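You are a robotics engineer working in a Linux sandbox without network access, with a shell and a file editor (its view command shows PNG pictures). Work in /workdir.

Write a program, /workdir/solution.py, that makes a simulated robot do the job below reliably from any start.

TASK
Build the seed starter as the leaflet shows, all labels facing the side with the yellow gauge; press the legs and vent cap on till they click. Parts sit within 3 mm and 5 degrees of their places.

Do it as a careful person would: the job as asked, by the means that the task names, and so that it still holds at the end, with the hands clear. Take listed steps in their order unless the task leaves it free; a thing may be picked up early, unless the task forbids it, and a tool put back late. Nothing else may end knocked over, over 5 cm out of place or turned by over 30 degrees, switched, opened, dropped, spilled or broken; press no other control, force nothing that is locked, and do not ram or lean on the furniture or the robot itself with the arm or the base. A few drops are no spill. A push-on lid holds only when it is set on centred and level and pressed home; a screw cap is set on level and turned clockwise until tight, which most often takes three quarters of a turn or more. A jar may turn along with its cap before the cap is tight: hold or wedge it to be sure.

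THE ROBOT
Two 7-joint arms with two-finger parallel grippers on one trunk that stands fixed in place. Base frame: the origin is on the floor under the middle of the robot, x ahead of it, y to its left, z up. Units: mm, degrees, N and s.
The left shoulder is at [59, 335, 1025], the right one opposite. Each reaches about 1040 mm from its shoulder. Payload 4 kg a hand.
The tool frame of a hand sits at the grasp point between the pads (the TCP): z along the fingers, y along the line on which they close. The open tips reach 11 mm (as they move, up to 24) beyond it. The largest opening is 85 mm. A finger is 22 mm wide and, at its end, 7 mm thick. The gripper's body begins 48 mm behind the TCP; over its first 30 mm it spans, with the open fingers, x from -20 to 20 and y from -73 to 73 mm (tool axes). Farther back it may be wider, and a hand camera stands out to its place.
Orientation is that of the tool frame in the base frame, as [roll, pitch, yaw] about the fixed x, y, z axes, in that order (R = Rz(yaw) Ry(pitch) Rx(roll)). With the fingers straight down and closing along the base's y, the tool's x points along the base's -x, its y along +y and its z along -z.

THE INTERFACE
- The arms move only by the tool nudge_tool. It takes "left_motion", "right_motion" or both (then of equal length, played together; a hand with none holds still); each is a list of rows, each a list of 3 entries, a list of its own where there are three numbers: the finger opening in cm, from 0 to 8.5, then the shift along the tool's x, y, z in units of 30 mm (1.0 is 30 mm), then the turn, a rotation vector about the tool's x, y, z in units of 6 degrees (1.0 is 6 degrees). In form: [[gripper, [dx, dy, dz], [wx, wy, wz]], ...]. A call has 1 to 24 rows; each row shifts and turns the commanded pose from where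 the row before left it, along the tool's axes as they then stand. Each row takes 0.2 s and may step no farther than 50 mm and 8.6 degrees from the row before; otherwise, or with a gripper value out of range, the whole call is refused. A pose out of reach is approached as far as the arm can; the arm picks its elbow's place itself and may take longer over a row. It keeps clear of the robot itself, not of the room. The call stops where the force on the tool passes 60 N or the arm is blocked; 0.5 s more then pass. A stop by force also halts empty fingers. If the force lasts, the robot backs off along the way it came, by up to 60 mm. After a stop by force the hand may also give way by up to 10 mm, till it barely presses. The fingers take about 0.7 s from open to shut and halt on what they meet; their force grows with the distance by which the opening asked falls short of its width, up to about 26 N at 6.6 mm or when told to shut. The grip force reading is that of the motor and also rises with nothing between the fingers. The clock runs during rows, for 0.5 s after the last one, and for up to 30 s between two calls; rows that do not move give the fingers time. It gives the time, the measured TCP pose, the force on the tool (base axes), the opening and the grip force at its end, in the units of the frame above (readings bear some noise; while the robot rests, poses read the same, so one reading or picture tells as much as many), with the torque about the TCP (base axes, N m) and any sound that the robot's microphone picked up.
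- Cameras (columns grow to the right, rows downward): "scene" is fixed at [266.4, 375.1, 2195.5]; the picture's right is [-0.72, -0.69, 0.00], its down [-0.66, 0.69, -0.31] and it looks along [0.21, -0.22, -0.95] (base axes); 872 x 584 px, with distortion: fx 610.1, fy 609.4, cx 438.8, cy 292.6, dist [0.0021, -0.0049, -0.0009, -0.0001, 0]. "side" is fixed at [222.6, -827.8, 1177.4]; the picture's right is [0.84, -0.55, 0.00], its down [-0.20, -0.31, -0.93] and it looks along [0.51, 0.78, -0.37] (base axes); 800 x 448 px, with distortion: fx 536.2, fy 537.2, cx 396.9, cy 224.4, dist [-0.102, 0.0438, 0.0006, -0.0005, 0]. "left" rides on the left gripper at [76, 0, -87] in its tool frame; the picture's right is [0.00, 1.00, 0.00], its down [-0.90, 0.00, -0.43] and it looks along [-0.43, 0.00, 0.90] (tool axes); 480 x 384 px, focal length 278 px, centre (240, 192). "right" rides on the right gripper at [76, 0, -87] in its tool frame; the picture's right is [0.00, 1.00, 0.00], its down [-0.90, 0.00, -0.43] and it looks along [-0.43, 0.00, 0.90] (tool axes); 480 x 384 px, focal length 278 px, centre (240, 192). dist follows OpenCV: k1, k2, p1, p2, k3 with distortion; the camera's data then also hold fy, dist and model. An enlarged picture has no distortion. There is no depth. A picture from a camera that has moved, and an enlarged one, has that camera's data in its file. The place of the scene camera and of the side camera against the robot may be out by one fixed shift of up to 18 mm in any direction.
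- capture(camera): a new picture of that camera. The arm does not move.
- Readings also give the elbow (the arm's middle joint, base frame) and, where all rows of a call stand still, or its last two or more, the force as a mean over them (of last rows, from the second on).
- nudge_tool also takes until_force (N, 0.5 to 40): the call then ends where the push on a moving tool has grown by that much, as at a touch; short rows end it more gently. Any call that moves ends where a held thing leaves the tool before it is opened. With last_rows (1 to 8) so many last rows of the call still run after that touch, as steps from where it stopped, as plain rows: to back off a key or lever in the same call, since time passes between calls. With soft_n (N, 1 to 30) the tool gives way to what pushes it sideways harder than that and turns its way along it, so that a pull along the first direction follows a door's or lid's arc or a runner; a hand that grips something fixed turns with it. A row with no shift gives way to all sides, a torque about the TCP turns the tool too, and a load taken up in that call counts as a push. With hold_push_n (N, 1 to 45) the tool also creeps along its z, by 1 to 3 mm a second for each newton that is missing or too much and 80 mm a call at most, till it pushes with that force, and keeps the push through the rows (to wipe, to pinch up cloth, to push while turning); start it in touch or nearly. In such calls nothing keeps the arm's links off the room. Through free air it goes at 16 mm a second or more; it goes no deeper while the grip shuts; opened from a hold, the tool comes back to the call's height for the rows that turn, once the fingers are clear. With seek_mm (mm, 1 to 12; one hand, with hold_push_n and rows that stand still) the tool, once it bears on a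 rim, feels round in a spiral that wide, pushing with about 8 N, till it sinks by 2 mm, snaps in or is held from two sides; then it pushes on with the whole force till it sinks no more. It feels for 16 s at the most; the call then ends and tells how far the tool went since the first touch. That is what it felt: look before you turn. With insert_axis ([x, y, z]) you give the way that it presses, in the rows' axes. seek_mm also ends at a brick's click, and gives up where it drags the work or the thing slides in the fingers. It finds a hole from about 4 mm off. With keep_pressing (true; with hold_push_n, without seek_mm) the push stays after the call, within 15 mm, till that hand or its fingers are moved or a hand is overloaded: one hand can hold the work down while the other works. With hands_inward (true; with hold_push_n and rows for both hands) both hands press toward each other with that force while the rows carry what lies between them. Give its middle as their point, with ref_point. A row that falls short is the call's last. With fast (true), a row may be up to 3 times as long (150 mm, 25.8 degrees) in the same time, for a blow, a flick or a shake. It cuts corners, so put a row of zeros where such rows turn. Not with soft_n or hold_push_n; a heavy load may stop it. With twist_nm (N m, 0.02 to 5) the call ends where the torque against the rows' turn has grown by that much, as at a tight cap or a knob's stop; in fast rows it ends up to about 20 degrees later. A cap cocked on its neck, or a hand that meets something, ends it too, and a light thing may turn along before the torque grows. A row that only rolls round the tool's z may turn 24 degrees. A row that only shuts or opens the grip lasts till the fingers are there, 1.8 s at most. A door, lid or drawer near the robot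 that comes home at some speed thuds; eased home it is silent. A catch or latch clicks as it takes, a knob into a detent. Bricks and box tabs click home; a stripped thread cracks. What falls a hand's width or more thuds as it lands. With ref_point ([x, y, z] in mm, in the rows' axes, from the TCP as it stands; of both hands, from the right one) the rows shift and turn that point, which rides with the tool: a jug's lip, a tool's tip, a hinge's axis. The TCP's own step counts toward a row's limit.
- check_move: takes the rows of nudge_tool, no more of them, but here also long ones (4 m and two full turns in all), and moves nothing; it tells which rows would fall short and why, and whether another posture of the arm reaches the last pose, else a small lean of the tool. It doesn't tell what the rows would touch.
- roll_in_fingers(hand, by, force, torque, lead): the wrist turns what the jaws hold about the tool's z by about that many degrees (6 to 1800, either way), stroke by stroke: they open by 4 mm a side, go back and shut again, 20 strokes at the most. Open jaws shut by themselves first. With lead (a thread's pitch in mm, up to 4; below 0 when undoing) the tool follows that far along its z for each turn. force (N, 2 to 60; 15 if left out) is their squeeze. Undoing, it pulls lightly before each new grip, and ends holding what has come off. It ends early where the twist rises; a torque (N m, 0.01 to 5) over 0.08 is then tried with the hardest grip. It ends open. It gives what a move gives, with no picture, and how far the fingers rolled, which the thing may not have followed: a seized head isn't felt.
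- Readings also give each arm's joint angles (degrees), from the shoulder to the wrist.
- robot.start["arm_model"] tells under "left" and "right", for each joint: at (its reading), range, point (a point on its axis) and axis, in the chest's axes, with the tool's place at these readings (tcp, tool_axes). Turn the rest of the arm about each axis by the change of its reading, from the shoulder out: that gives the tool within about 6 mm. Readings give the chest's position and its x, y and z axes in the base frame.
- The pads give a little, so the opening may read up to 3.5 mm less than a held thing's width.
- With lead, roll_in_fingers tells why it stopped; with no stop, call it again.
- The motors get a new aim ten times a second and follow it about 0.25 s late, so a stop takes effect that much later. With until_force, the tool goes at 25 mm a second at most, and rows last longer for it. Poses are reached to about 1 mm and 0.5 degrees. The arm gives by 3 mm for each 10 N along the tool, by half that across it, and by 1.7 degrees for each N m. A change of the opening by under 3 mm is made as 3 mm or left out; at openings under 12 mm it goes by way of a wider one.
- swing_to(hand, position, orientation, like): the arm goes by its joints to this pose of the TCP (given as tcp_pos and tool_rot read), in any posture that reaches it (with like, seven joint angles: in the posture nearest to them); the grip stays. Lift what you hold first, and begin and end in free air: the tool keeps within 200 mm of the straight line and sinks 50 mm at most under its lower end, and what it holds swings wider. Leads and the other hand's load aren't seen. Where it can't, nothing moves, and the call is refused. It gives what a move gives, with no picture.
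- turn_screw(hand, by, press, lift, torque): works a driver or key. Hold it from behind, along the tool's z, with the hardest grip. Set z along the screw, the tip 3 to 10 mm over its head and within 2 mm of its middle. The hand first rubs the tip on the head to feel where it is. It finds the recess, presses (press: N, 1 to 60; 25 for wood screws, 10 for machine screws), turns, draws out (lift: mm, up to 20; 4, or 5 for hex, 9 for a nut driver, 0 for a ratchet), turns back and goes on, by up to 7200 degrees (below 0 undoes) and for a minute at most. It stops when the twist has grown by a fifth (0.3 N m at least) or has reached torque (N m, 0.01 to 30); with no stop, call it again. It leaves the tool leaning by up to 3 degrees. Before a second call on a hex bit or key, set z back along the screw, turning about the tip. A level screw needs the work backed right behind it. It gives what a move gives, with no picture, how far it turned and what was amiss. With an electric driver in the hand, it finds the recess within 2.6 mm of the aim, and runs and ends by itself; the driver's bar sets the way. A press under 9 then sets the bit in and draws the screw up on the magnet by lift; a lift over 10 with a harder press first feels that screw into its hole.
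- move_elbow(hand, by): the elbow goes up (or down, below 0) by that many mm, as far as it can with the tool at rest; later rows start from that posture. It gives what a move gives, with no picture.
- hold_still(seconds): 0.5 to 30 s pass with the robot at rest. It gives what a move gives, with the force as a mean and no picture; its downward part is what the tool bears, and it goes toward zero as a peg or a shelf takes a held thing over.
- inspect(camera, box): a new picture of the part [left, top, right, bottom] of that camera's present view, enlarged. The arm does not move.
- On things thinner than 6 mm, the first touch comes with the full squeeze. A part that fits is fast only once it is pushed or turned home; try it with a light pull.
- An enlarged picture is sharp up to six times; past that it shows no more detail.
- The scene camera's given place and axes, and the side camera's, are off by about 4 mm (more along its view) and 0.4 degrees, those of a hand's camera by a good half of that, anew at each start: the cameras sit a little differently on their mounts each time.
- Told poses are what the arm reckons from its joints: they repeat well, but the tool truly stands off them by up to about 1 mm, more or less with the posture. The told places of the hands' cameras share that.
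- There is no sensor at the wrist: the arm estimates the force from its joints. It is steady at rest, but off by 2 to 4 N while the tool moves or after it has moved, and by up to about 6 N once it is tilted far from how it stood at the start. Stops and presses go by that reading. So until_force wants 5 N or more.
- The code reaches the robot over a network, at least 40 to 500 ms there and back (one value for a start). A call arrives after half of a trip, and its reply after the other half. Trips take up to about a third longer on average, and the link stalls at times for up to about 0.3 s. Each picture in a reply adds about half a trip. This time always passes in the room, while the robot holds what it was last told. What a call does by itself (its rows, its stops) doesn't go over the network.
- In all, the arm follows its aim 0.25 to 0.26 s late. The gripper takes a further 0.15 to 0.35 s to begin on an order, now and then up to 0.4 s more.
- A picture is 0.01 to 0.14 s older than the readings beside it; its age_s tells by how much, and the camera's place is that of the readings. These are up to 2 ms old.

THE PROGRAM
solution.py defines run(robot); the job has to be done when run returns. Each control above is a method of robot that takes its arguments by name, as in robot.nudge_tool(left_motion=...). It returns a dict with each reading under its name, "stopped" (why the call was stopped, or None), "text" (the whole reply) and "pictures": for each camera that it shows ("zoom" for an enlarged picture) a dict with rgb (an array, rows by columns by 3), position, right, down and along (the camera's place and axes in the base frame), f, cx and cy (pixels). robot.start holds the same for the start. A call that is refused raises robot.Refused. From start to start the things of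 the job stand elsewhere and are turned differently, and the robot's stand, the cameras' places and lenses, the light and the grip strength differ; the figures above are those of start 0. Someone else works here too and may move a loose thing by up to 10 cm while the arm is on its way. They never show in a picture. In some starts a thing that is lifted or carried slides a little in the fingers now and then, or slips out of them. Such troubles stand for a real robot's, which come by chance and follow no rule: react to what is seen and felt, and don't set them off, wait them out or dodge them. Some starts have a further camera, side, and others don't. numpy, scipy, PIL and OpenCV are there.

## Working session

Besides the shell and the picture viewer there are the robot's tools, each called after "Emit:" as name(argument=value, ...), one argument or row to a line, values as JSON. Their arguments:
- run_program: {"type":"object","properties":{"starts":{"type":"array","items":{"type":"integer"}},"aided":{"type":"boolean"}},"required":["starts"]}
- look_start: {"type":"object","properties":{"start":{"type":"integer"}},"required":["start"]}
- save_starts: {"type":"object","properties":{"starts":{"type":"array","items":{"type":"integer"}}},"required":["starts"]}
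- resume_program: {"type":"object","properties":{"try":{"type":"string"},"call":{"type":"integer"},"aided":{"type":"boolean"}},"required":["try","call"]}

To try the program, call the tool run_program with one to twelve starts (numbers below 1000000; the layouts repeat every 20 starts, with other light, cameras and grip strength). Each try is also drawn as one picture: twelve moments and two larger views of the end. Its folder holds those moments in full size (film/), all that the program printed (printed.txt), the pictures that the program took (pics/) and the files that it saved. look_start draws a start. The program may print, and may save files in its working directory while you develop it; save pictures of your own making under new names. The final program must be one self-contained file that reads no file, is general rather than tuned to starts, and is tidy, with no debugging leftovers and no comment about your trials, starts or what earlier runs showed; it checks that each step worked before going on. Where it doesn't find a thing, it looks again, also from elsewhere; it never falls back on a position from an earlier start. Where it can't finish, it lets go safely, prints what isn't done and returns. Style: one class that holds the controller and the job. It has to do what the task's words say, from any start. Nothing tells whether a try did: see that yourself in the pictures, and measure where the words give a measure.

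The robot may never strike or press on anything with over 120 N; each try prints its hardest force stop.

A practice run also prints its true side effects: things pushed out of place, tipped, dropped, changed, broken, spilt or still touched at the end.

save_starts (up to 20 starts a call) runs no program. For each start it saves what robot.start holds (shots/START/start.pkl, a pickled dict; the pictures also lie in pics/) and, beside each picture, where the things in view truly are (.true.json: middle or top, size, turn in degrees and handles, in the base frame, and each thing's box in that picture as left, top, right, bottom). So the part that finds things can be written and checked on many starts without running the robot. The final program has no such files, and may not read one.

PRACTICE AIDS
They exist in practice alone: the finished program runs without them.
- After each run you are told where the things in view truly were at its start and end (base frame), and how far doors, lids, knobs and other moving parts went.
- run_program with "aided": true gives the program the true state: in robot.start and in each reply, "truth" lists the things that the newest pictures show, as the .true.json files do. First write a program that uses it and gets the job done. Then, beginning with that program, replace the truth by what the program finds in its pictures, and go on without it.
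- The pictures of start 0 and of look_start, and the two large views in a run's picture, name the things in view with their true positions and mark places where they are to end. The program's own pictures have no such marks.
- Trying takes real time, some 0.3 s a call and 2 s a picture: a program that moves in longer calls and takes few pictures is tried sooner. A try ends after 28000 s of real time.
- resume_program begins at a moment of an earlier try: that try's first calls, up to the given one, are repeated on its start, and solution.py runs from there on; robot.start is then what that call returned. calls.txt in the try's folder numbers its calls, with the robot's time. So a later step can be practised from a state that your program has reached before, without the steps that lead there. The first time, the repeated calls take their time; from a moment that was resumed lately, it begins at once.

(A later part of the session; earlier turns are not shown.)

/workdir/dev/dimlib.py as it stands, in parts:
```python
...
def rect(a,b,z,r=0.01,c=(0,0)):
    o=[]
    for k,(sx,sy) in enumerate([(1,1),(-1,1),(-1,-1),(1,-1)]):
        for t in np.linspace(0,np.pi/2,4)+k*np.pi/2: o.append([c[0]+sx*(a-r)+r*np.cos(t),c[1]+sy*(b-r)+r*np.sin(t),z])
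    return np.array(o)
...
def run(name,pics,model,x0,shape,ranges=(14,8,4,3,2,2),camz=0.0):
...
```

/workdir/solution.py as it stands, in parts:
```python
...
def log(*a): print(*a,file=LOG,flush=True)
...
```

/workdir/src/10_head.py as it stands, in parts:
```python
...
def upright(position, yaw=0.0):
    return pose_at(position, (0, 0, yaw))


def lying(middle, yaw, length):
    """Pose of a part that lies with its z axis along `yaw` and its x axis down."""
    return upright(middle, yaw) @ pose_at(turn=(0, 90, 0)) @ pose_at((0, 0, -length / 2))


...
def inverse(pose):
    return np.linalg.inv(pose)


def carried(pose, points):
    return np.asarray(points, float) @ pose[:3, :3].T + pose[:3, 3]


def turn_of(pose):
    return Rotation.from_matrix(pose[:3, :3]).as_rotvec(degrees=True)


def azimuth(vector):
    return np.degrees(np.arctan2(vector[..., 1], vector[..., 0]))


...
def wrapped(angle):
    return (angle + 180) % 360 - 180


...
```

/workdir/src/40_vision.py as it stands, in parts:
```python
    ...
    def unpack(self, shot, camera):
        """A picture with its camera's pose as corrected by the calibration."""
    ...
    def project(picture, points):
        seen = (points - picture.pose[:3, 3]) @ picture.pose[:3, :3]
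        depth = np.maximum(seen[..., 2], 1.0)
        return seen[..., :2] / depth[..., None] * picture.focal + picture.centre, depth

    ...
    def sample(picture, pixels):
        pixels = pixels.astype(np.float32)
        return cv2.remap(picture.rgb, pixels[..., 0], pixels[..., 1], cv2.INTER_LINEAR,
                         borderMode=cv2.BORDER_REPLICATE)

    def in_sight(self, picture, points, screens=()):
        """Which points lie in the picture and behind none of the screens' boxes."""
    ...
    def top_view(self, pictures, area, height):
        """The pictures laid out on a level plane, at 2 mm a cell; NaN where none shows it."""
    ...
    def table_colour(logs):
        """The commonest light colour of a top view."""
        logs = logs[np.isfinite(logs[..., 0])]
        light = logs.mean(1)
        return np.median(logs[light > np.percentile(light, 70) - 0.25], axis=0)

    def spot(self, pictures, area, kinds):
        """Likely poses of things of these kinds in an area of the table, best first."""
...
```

```bash
cd /workdir && cat > src/30_class.py <<'EOF'
class SeedStarterBuilder:
    """The controller of both arms and the job that they do."""

    def __init__(self, robot):
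        self.robot = robot
        self.readings = robot.start
        self.camera_error = {camera: np.eye(4) for camera in ("scene", *HANDS)}
        self.lens = {hand: self.unpack(robot.start["pictures"][hand], hand) for hand in HANDS}
        self.table = TABLE_GUESS

    def opening(self, hand):
        return float(np.clip(self.readings[hand + "_grip_width"], 0, 85))

EOF
cat > src/45_survey.py <<'EOF'
    def recognise(self, pictures, kind, spot):
        """A thing of this kind at a spot of the table, with the score of its outlines."""
        x, y, yaw = spot
        spread = {"deck": (5, 5, 4, 4, 4, 3), "dome": (9, 9, 1, 0.3, 0.3, 4),
                  "pot": (4, 4, 1, 0.3, 0.3, 10), "leg": (3, 3, 0.5, 0.5, 0.5, 8),
                  "tray": (5, 5, 1, 0.3, 0.3, 3)}.get(kind, (4, 4, 1, 0.3, 0.3, 3))
        if kind == "leg":
            guesses = [lying((x, y, self.table + 8), yaw + turn, 50) for turn in (90, -90)]
        else:
            guesses = [upright((x, y, self.table + (12 if kind == "deck" else 0)), yaw)]
        pose, score = max((self.fit(pictures, kind, guess, spread) for guess in guesses),
                          key=lambda found: found[1])
        if kind == "pot":
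            pose = self.along_slot(pictures, pose)
        return Record(kind=kind, pose=pose, score=score)

    def along_slot(self, pictures, pose):
        """A pot's pose, turned so that its dark slot lies along its y axis."""
        line = np.c_[np.zeros(8), [-9, -8, -7, -6, 6, 7, 8, 9], np.full(8, 57.0)]

        def lightness(turned):
            points = carried(turned, line)
            return sum(np.log(self.sample(picture, self.project(picture, points)[0][None])
                              + 8).mean() for picture in pictures
                       if self.in_sight(picture, carried(pose, [(0, 0, 57)]))[0])
        return min((pose, pose @ upright((0, 0, 0), 90)), key=lightness)

EOF
cat > dev/build.py <<'EOF'
import glob,sys
def text(): return ''.join(open(f).read() for f in sorted(glob.glob('/workdir/src/*.py')))
def load():
    g={'__name__':'sol'}; t=text(); open('/tmp/sol.py','w').write(t); exec(compile(t,'/tmp/sol.py','exec'),g); return g
if __name__=='__main__':
    t=text()
    for f in sys.argv[1:]: t+='\n\n'+open(f).read()
    compile(t,'solution.py','exec'); open('/workdir/solution.py','w').write(t)
EOF
cat > dev/t_scene.py <<'EOF'
import sys,time,json,pickle; sys.path.insert(0,'dev'); import build; globals().update({k:v for k,v in build.load().items() if k!='__name__'})
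np.set_printoptions(suppress=True,precision=1,linewidth=200)
ims=[]
for s in map(int,sys.argv[1:]):
    t0=time.time()
    b=SeedStarterBuilder(Record(start=pickle.load(open(f'shots/{s}/start.pkl','rb'))))
    L=lambda n,c: b.unpack(pickle.load(open(f'data/s{s}/{n}.pkl','rb')),c)
    sp=b.spot([L('scene','scene')],(300,-450,1000,450),['tray'])['tray'][0]
    hp=[L('tray_left','left'),L('tray_right','right')]
    sh=b.spot(hp[:1],(sp[0]-200,sp[1]-250,sp[0]+200,sp[1]+250),['tray'])['tray']
    tr=b.recognise(hp,'tray',sh[0])
    sc=[L(n,'scene') for n in('sceneL','sceneR')]
    seen=b.recognise(sc,'tray',sp); seen,ss=b.fit(sc,'tray',seen.pose,(8,8,12,.4,.4,1))
    if abs(wrapped(turn_of(seen)[2]-turn_of(tr.pose)[2]))>90: seen=seen@upright((0,0,0),180)
    b.camera_error['scene']=tr.pose@inverse(seen)
    sc=[L(n,'scene') for n in('scene','sceneL','sceneR')]; c=tr.pose[:3,3]
    area=(c[0]-260,c[1]-660,c[0]+360,c[1]+660)
    kinds=[k for k in SIGHTS if k!='tray']; spots=b.spot(sc,area,kinds)
    print(s,'tray',c,round(tr.score,2),round(ss,2),'shift',seen[:3,3]-c,'t %.1f'%(time.time()-t0))
    truth=json.load(open(f'shots/{s}/pics/000_scene.true.json'))['things']
    top=np.nan_to_num(np.exp(b.top_view(sc,area,745))-8).clip(0,255).astype(np.uint8); top=np.ascontiguousarray(top[:,:,::-1])
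    for k in kinds:
        out=[]
        for spt in spots[k]:
            th=b.recognise(sc[1:],k,spt); mid=carried(th.pose,(0,0,SHAPES[k].height/2)); e=''
            yaw=azimuth(th.pose[:3,2 if k=='leg' else 1])
            for t in truth:
                if t['name'].split()[-1]==k and np.hypot(*(mid-t['centre'])[:2])<30:
                    dy=wrapped(yaw-t['yaw']); dy=dy if k=='leg' else (dy+90)%180-90
                    e='(%.0f,%.0f°)'%(np.linalg.norm(mid-t['centre']),dy)
            out.append('%.2f%s'%(th.score,e))
            P=carried(th.pose,SHAPES[k].points); cv2.polylines(top,[cv2.convexHull(((P[:,:2]-area[:2])/2).astype(np.int32))],True,(0,255,255) if th.score>.5 else (0,0,255),1)
        print('   ',k,' '.join(out),end=';')
    print(' t %.1f'%(time.time()-t0))
    ims.append(np.ascontiguousarray(top.transpose(1,0,2)[::-1,::-1])[:310,:660]); cv2.putText(ims[-1],str(s),(5,25),0,.9,(0,255,255),2)
while len(ims)%3: ims.append(ims[0]*0)
cv2.imwrite('pics/a.png',np.vstack([np.hstack(ims[i:i+3]) for i in range(0,len(ims),3)]))
EOF
python dev/t_scene.py $(seq 0 19)
```

```text
0 tray [714.8  17.2 739. ] 0.41 0.78 shift [ 7.8 12.  17.2] t 2.4
    deck 0.79(13,-1°);    dome 0.37(8,-1°);    rack 0.49 0.23 0.32;    block 0.79 0.48 0.51 0.41;    pot 0.83(14,-1°) 0.73(5,-1°) 0.87(7,-0°) 0.75(12,-1°) 0.82(9,-1°) 0.74(7,-1°) 0.45(13,-0°);    cap 1.00 0.33 0.34 0.40;    leg 0.87(3,-1°) 0.92 0.99(2,-1°) 0.87 0.55 0.50 0.46; t 3.3
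1 tray [615.2 -32.3 739.1] 0.67 0.85 shift [ 5.2  6.9 12.1] t 2.5
    deck 0.86(9,-1°);    dome 0.55(4,0°);    rack 0.49 0.67 0.20 0.54;    block 0.92 0.43 0.39 0.16;    pot 0.70(3,-0°) 0.72(2,-1°) 0.79(3,0°) 0.78(3,-0°) 0.81(2,-0°) 0.82(5,-0°);    cap 1.00 0.36 0.38 0.38;    leg 0.95(2,-0°) 0.97 0.96(2,0°) 1.00 0.00 0.00 0.00; t 3.4
2 tray [517.  120.8 743.9] 0.79 0.79 shift [-18.2  -6.8   3.7] t 2.6
    deck 0.72(17,-0°);    dome 0.56(6,0°);    rack 0.85;    block 0.63 0.57 0.49 0.29;    pot 0.81(3,1°) 0.86(6,-0°) 0.89(2,-1°) 0.80(2,-0°) 0.84(3,1°) 0.79(2,1°);    cap 1.00 0.36 0.38 0.38;    leg 0.94(0,90°) 0.84 0.83 0.85(2,-1°) 0.37 0.34 0.35; t 3.5
3 tray [664.8  68.5 740.1] 0.77 0.8 shift [ 7.1  1.3 -6.2] t 2.6
    deck 0.78(5,-1°);    dome 0.86(3,-1°);    rack 0.54;    block 0.68 0.44 0.53 0.32;    pot 0.87(1,0°) 0.89(2,0°) 0.93(2,-0°) 0.91(1,-0°) 0.80(2,-1°) 0.86(2,0°);    cap 1.00 0.40 0.35;    leg 0.95(6,-0°) 0.87 1.00(2,-0°) 0.90 0.51 0.48 0.46; t 3.6
4 tray [614.5 119.5 740.8] 0.83 0.73 shift [-21.9  -4.3   6.5] t 2.7
    deck 0.78(11,-1°);    dome 0.70(3,0°);    rack 0.64 0.44 0.26 0.34;    block 0.97 0.43 0.42 0.60;    pot 0.85(5,0°) 0.80(3,0°) 0.86(4,-1°) 0.69(4,-0°) 0.91(3,-1°) 0.85(5,-1°);    cap 1.00 0.34 0.34 0.41;    leg 0.83(3,-1°) 0.84 0.87 0.70(4,-0°) 0.45 0.58 0.61; t 3.6
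5 tray [565.9 -32.1 737.2] 0.58 0.72 shift [-13.2  11.9  21.9] t 2.6
    deck 0.66(10,0°);    dome ;    rack 0.49 0.36;    block 0.98 0.35 0.46 0.25;    pot 0.66(8,-0°) 0.71(7,-0°) 0.63(7,1°) 0.74(6,-0°) 0.81(9,0°) 0.79(8,-1°);    cap 1.00 0.31 0.34 0.32;    leg 0.80(3,-0°) 0.84 0.99(5,0°) 0.85 0.61 0.49 0.56; t 3.4
6 tray [615.8  69.3 741.7] 0.7 0.85 shift [12.4 -3.5  3.4] t 2.5
    deck 0.76(16,0°);    dome 0.38(12,-0°);    rack 0.80 0.45;    block 0.49 0.54 0.59 0.28;    pot 0.84(5,0°) 0.70(6,0°) 0.84(6,0°) 0.76(6,1°) 0.81(7,1°) 0.84(6,-0°);    cap 1.00 0.39 0.35 0.38;    leg 0.88(7,0°) 0.85 0.88(3,1°) 0.79 0.34 0.57 0.39; t 3.4
7 tray [612.1  69.2 740. ] 0.58 0.78 shift [16.3 -2.4 18.2] t 2.5
    deck 0.72(7,-0°);    dome 0.69(7,-0°);    rack 0.46 0.25 0.27 0.45;    block 0.93 0.50 0.39 0.30;    pot 0.76(8,0°) 0.89(5,-0°) 0.77(7,-1°) 0.83(6,1°) 0.88(6,-0°) 0.80(6,0°);    cap 1.00 0.33 0.36 0.41;    leg 0.99(4,-0°) 0.87 0.94(4,0°) 0.90 0.59 0.52 0.47; t 3.3
8 tray [566.8  71.  740.8] 0.67 0.76 shift [ -1.7 -18.2  10.3] t 2.9
    deck 0.82(14,-0°);    dome 0.69(7,-0°);    rack 0.54 0.33 0.55 0.40;    block 0.97 0.40 0.44 0.22;    pot 0.80(2,0°) 0.82(4,1°) 0.81(7,-1°) 0.75(5,-0°) 0.81(8,-1°) 0.83(5,0°);    cap 1.00 0.35 0.33 0.28;    leg 0.97(5,0°) 0.94 0.94 0.83(4,-1°) 0.52 0.43 0.45; t 3.9
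9 tray [514.   17.2 738.1] 0.64 0.85 shift [ 4.3 17.7 11.4] t 2.9
    deck 0.85(10,0°);    dome 0.66(6,0°);    rack 0.86 0.51 0.51;    block 0.51 0.47 0.77 0.26;    pot 0.92(4,0°) 0.89(4,0°) 0.76(4,1°) 0.88(4,-0°) 0.76(4,-0°) 0.86(4,-0°);    cap 1.00 0.37 0.32 0.32;    leg 0.86 0.98(2,-0°) 0.96(3,-0°) 0.86 0.58 0.45 0.25; t 4.0
10 tray [563.9  17.5 740.8] 0.57 0.76 shift [13.2 18.2  5.1] t 2.7
    deck 0.82(14,-0°);    dome 0.39(7,-0°);    rack 0.58 0.32;    block 0.99 0.40 0.44 0.21;    pot 0.76(6,-1°) 0.83(11,0°) 0.79(7,-1°) 0.74(10,-0°) 0.78(9,-0°) 0.63(6,-0°);    cap 0.80 0.36 0.35 0.26;    leg 0.89(4,-0°) 1.00(2,-1°) 0.95 0.94 0.38 0.30 0.57; t 3.7
11 tray [617.2  69.8 742.7] 0.52 0.81 shift [-0.7  7.1 14.3] t 2.6
    deck 0.87(7,-0°);    dome 0.40(3,1°);    rack 0.90 0.53 0.46 0.60;    block 0.52 0.61 0.51 0.27;    pot 0.91(1,0°) 0.91(1,0°) 0.88(2,1°) 0.92(5,1°) 0.84(5,-1°) 0.90(7,2°) 0.45(21,1°);    cap 1.00 0.27 0.39 0.35;    leg 1.00(5,-0°) 0.92 1.00(5,0°) 1.00 0.62 0.38 0.46; t 3.7
12 tray [714.5 117.6 741.7] 0.63 0.78 shift [11.8  4.6  7.4] t 2.7
    deck 0.86(11,-0°);    dome ;    rack 0.38 0.39 0.36 0.16;    block 0.92 0.26 0.48 0.53;    pot 0.77(4,-1°) 0.75(4,-0°) 0.66(4,-0°) 0.78(4,0°) 0.60(4,-0°) 0.77(4,0°);    cap 0.92 0.34 0.32 0.39;    leg 0.96 0.90(2,1°) 1.00 0.93(4,1°) 0.37 0.62 0.20; t 3.7
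13 tray [711.4  67.5 742.6] 0.55 0.75 shift [ 4.8 20.6 10. ] t 2.5
    deck 0.77(9,-0°);    dome 0.73(5,-1°);    rack 0.49 0.37 0.64 0.56;    block 0.99 0.42 0.41 0.28;    pot 0.88(6,-0°) 0.78(6,-0°) 0.84(5,1°) 0.72(5,1°) 0.95(6,-1°) 0.69(4,0°);    cap 1.00 0.35 0.34 0.27;    leg 0.86(3,0°) 0.93 1.00(5,-1°) 0.89 0.32 0.27 0.53; t 3.4
14 tray [665.3 -78.7 740.6] 0.58 0.81 shift [4.9 8.3 5.3] t 2.8
    deck 0.75(4,-1°);    dome 0.74(4,-1°);    rack 0.62 0.68 0.56 0.22;    block 0.90 0.48 0.31 0.13;    pot 0.86(4,-0°) 0.84(3,-1°) 0.82(5,0°) 0.92(5,-0°) 0.83(4,-0°) 0.85(3,1°);    cap 1.00 0.36 0.39 0.41;    leg 0.98 1.00(2,0°) 0.93(2,1°) 0.93 0.61 0.50 0.51; t 3.8
15 tray [714.8  72.1 740.4] 0.77 0.78 shift [15.2 -3.6 14.2] t 2.6
    deck 0.79(9,-0°);    dome 0.24(28,-1°);    rack 0.47 0.11 0.62 0.23;    block 0.93 0.45 0.47 0.13;    pot 0.56(3,-1°) 0.74(5,-1°) 0.56(3,-0°) 0.69(3,-0°) 0.89(5,0°) 0.81(4,-1°);    cap 1.00 0.33 0.29;    leg 1.00 0.86(5,-1°) 1.00(4,-0°) 0.96 0.00 0.00 0.00; t 3.4
16 tray [717.9  69.4 739.3] 0.53 0.74 shift [6.8 0.5 9. ] t 2.4
    deck 0.82(3,-1°);    dome 0.20(12,-5°);    rack 0.21 0.66 0.22 0.57;    block 1.00 0.35 0.49 0.52;    pot 0.86(4,-0°) 0.77(8,-1°) 0.82(12,-0°) 0.83(10,0°) 0.82(4,-2°) 0.74(6,0°);    cap 1.00 0.33 0.44 0.31;    leg 1.00 1.00(5,-1°) 0.93(3,-0°) 1.00 0.68 0.21 0.53; t 3.2
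17 tray [515.6  22.1 741.5] 0.82 0.73 shift [ -2.5 -21.   -4.2] t 2.3
    deck 0.83(10,-1°);    dome 0.50(3,-0°);    rack 0.55 0.63 0.53 0.30;    block 0.93 0.29 0.29 0.58;    pot 0.90(1,0°) 0.70(4,-0°) 0.84(4,-0°) 0.70(6,-1°) 0.79(5,-1°) 0.87(4,-0°);    cap 1.00 0.39 0.42 0.40;    leg 0.87(2,-0°) 1.00(1,0°) 0.94 0.87 0.44 0.58 0.43; t 3.3
18 tray [565.   70.6 741.2] 0.63 0.8 shift [ 0.8 -1.9 -4.7] t 2.3
    deck 0.81(5,-0°);    dome ;    rack 0.54 0.58 0.46 0.24;    block 0.89 0.47 0.40 0.28;    pot 0.93(3,0°) 0.92(1,-0°) 0.92(5,-0°) 0.98(5,-0°) 0.84(4,0°) 0.90(2,-0°);    cap 1.00 0.38 0.47 0.33;    leg 0.94(3,-1°) 1.00 0.94 0.92(3,-90°) 0.51 0.52 0.47; t 3.2
19 tray [716.   68.  739.8] 0.72 0.83 shift [12.2  3.3  4.3] t 2.7
    deck 0.85(13,0°);    dome ;    rack 0.48 0.65 0.47 0.18;    block 0.92 0.37 0.21 0.39;    pot 0.82(5,1°) 0.82(5,-0°) 0.87(4,-1°) 0.56(4,-0°) 0.72(4,0°) 0.88(6,-1°);    cap 1.00 0.34 0.34 0.39;    leg 0.95(0,0°) 0.93 1.00(2,-1°) 1.00 0.50 0.11 0.34; t 3.6
```

View /workdir/pics/a.png

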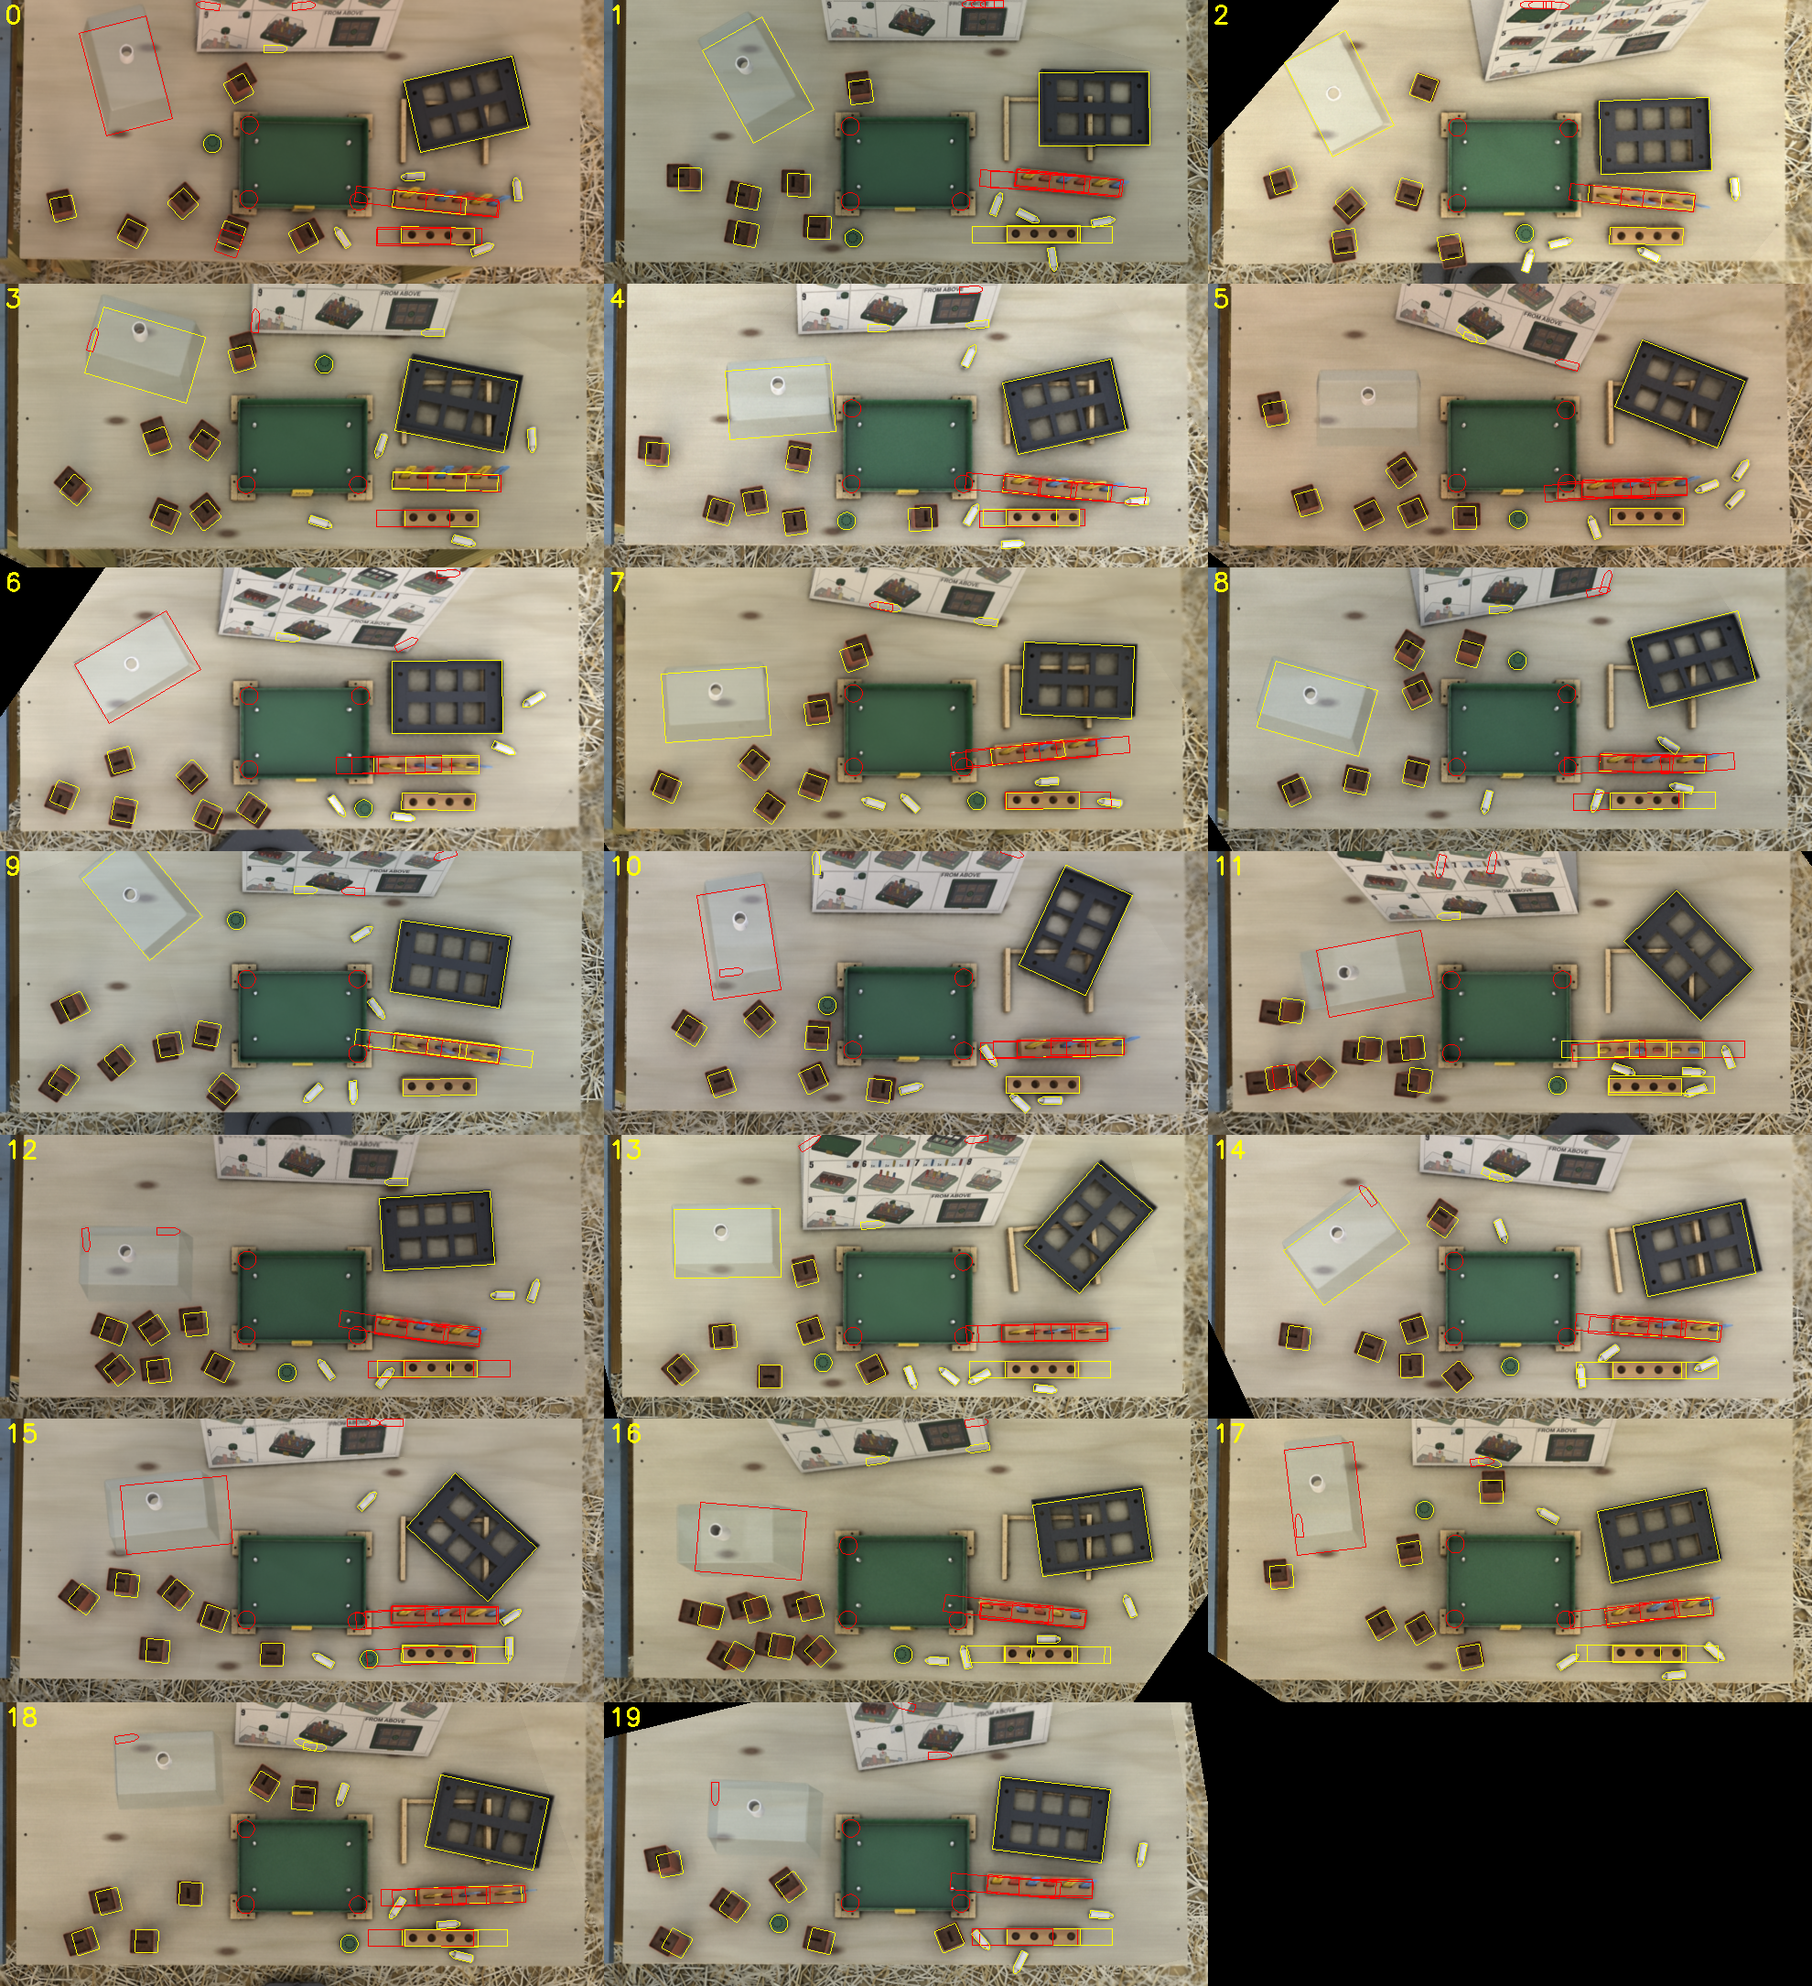

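```bash
cd /workdir && cat > dev/t_feat.py <<'EOF'
import sys,time,json,pickle; sys.path.insert(0,'dev'); import build; globals().update({k:v for k,v in build.load().items() if k!='__name__'})
np.set_printoptions(suppress=True,precision=2,linewidth=200)
for s in range(20):
    b=SeedStarterBuilder(Record(start=pickle.load(open(f'shots/{s}/start.pkl','rb'))))
    L=lambda n,c: b.unpack(pickle.load(open(f'data/s{s}/{n}.pkl','rb')),c)
    t=[t for t in json.load(open(f'shots/{s}/pics/000_scene.true.json'))['things'] if 'dome' in t['name']]
    if not t: continue
    c=t[0]['centre']; o=[]
    for pics in ([L('sceneL','scene')],[L('top_left','left')]):
        v=b.top_view(pics,(400,-100,900,650),825); tab=b.table_colour(v)
        d=np.nanmedian((b.top_view(pics,(c[0]-50,c[1]-50,c[0]+50,c[1]+50),825)-tab).reshape(-1,3),0)
        o+=[np.array([d[0]-d[1],d[2]-(d[0]+d[1])/2,d.mean()]),np.exp(tab).round()-8]
    print(s,*o)
EOF
python dev/t_feat.py; cat > dev/dims3.py <<'EOF'
exec(open('dev/dimlib.py').read())
cat=np.vstack; D='data/s6'
def bx(s): return [(cat([rect(s['a'],s['b'],0),rect(s['a'],s['b'],s['h'])]),(.5,.5,-1),[],[])]
P=[load(n) for n in('top_right','tray_right','tray_left')]
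V+=run('rack',P,bx,[546,-198,740,0,0,0],dict(a=18,b=115,h=30),ranges=(5,4,3,2,2))
V+=run('block',P,bx,[465,-225,740,0,0,0],dict(a=18,b=80,h=14),ranges=(8,6,4,3,2,2))
cv2.imwrite('pics/a.png',np.vstack([np.hstack(V[i:i+3]) for i in(0,3)]))
EOF
python dev/dims3.py
```

```text
0 [-0.05  0.09  0.1 ] [159. 138. 114.] [-0.05  0.07  0.06] [162. 149. 130.]
1 [-0.05  0.06  0.07] [146. 143. 126.] [-0.04  0.07  0.06] [145. 137. 117.]
2 [-0.05  0.08  0.11] [214. 200. 168.] [-0.05  0.08  0.14] [194. 182. 151.]
3 [-0.05  0.08  0.08] [164. 155. 132.] [-0.04  0.06  0.05] [180. 178. 154.]
4 [-0.03  0.06  0.05] [195. 191. 173.] [-0.04  0.07  0.07] [169. 165. 148.]
5 [-0.04  0.06  0.03] [186. 166. 139.] [-0.04  0.07  0.07] [167. 152. 127.]
6 [-0.05  0.08  0.12] [197. 188. 171.] [-0.03  0.05  0.07] [188. 186. 172.]
7 [-0.05  0.08  0.13] [175. 165. 139.] [-0.05  0.08  0.1 ] [188. 174. 146.]
8 [-0.04  0.07  0.1 ] [172. 170. 156.] [-0.04  0.07  0.13] [175. 170. 158.]
9 [-0.04  0.07  0.06] [171. 171. 159.] [-0.04  0.06  0.09] [176. 177. 169.]
10 [-0.04  0.06  0.08] [173. 168. 158.] [-0.04  0.05  0.07] [152. 150. 140.]
11 [-0.05  0.08  0.1 ] [173. 162. 140.] [-0.04  0.07  0.08] [180. 171. 154.]
12 [-0.05  0.07  0.11] [151. 143. 126.] [-0.03  0.07  0.07] [171. 165. 142.]
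13 [-0.05  0.08  0.15] [180. 173. 150.] [-0.04  0.06  0.08] [193. 177. 150.]
14 [-0.04  0.07  0.11] [188. 180. 162.] [-0.04  0.07  0.11] [206. 198. 173.]
15 [-0.04  0.07  0.09] [160. 152. 135.] [-0.05  0.08  0.07] [177. 173. 160.]
16 [-0.04  0.06  0.09] [169. 162. 137.] [-0.04  0.06  0.09] [181. 174. 149.]
17 [-0.03  0.05  0.02] [190. 179. 148.] [-0.03  0.06  0.04] [189. 187. 162.]
18 [-0.03  0.07  0.04] [175. 164. 140.] [-0.04  0.07  0.03] [182. 177. 154.]
19 [-0.05  0.07  0.11] [168. 163. 146.] [-0.04  0.07  0.08] [160. 158. 141.]
rack {'a': 19.87, 'b': 116.16, 'h': 30.32} [ 579.32 -201.96  739.99   -0.     -0.      0.05] shift [ -5.  22. -31.  20.  28.  23.] med 0.41
block {'a': 17.53, 'b': 80.7, 'h': 14.54} [ 462.48 -232.21  740.      0.      0.      0.3 ] shift [-3.  0.  0. -0.  1. -2.] med 0.13
```

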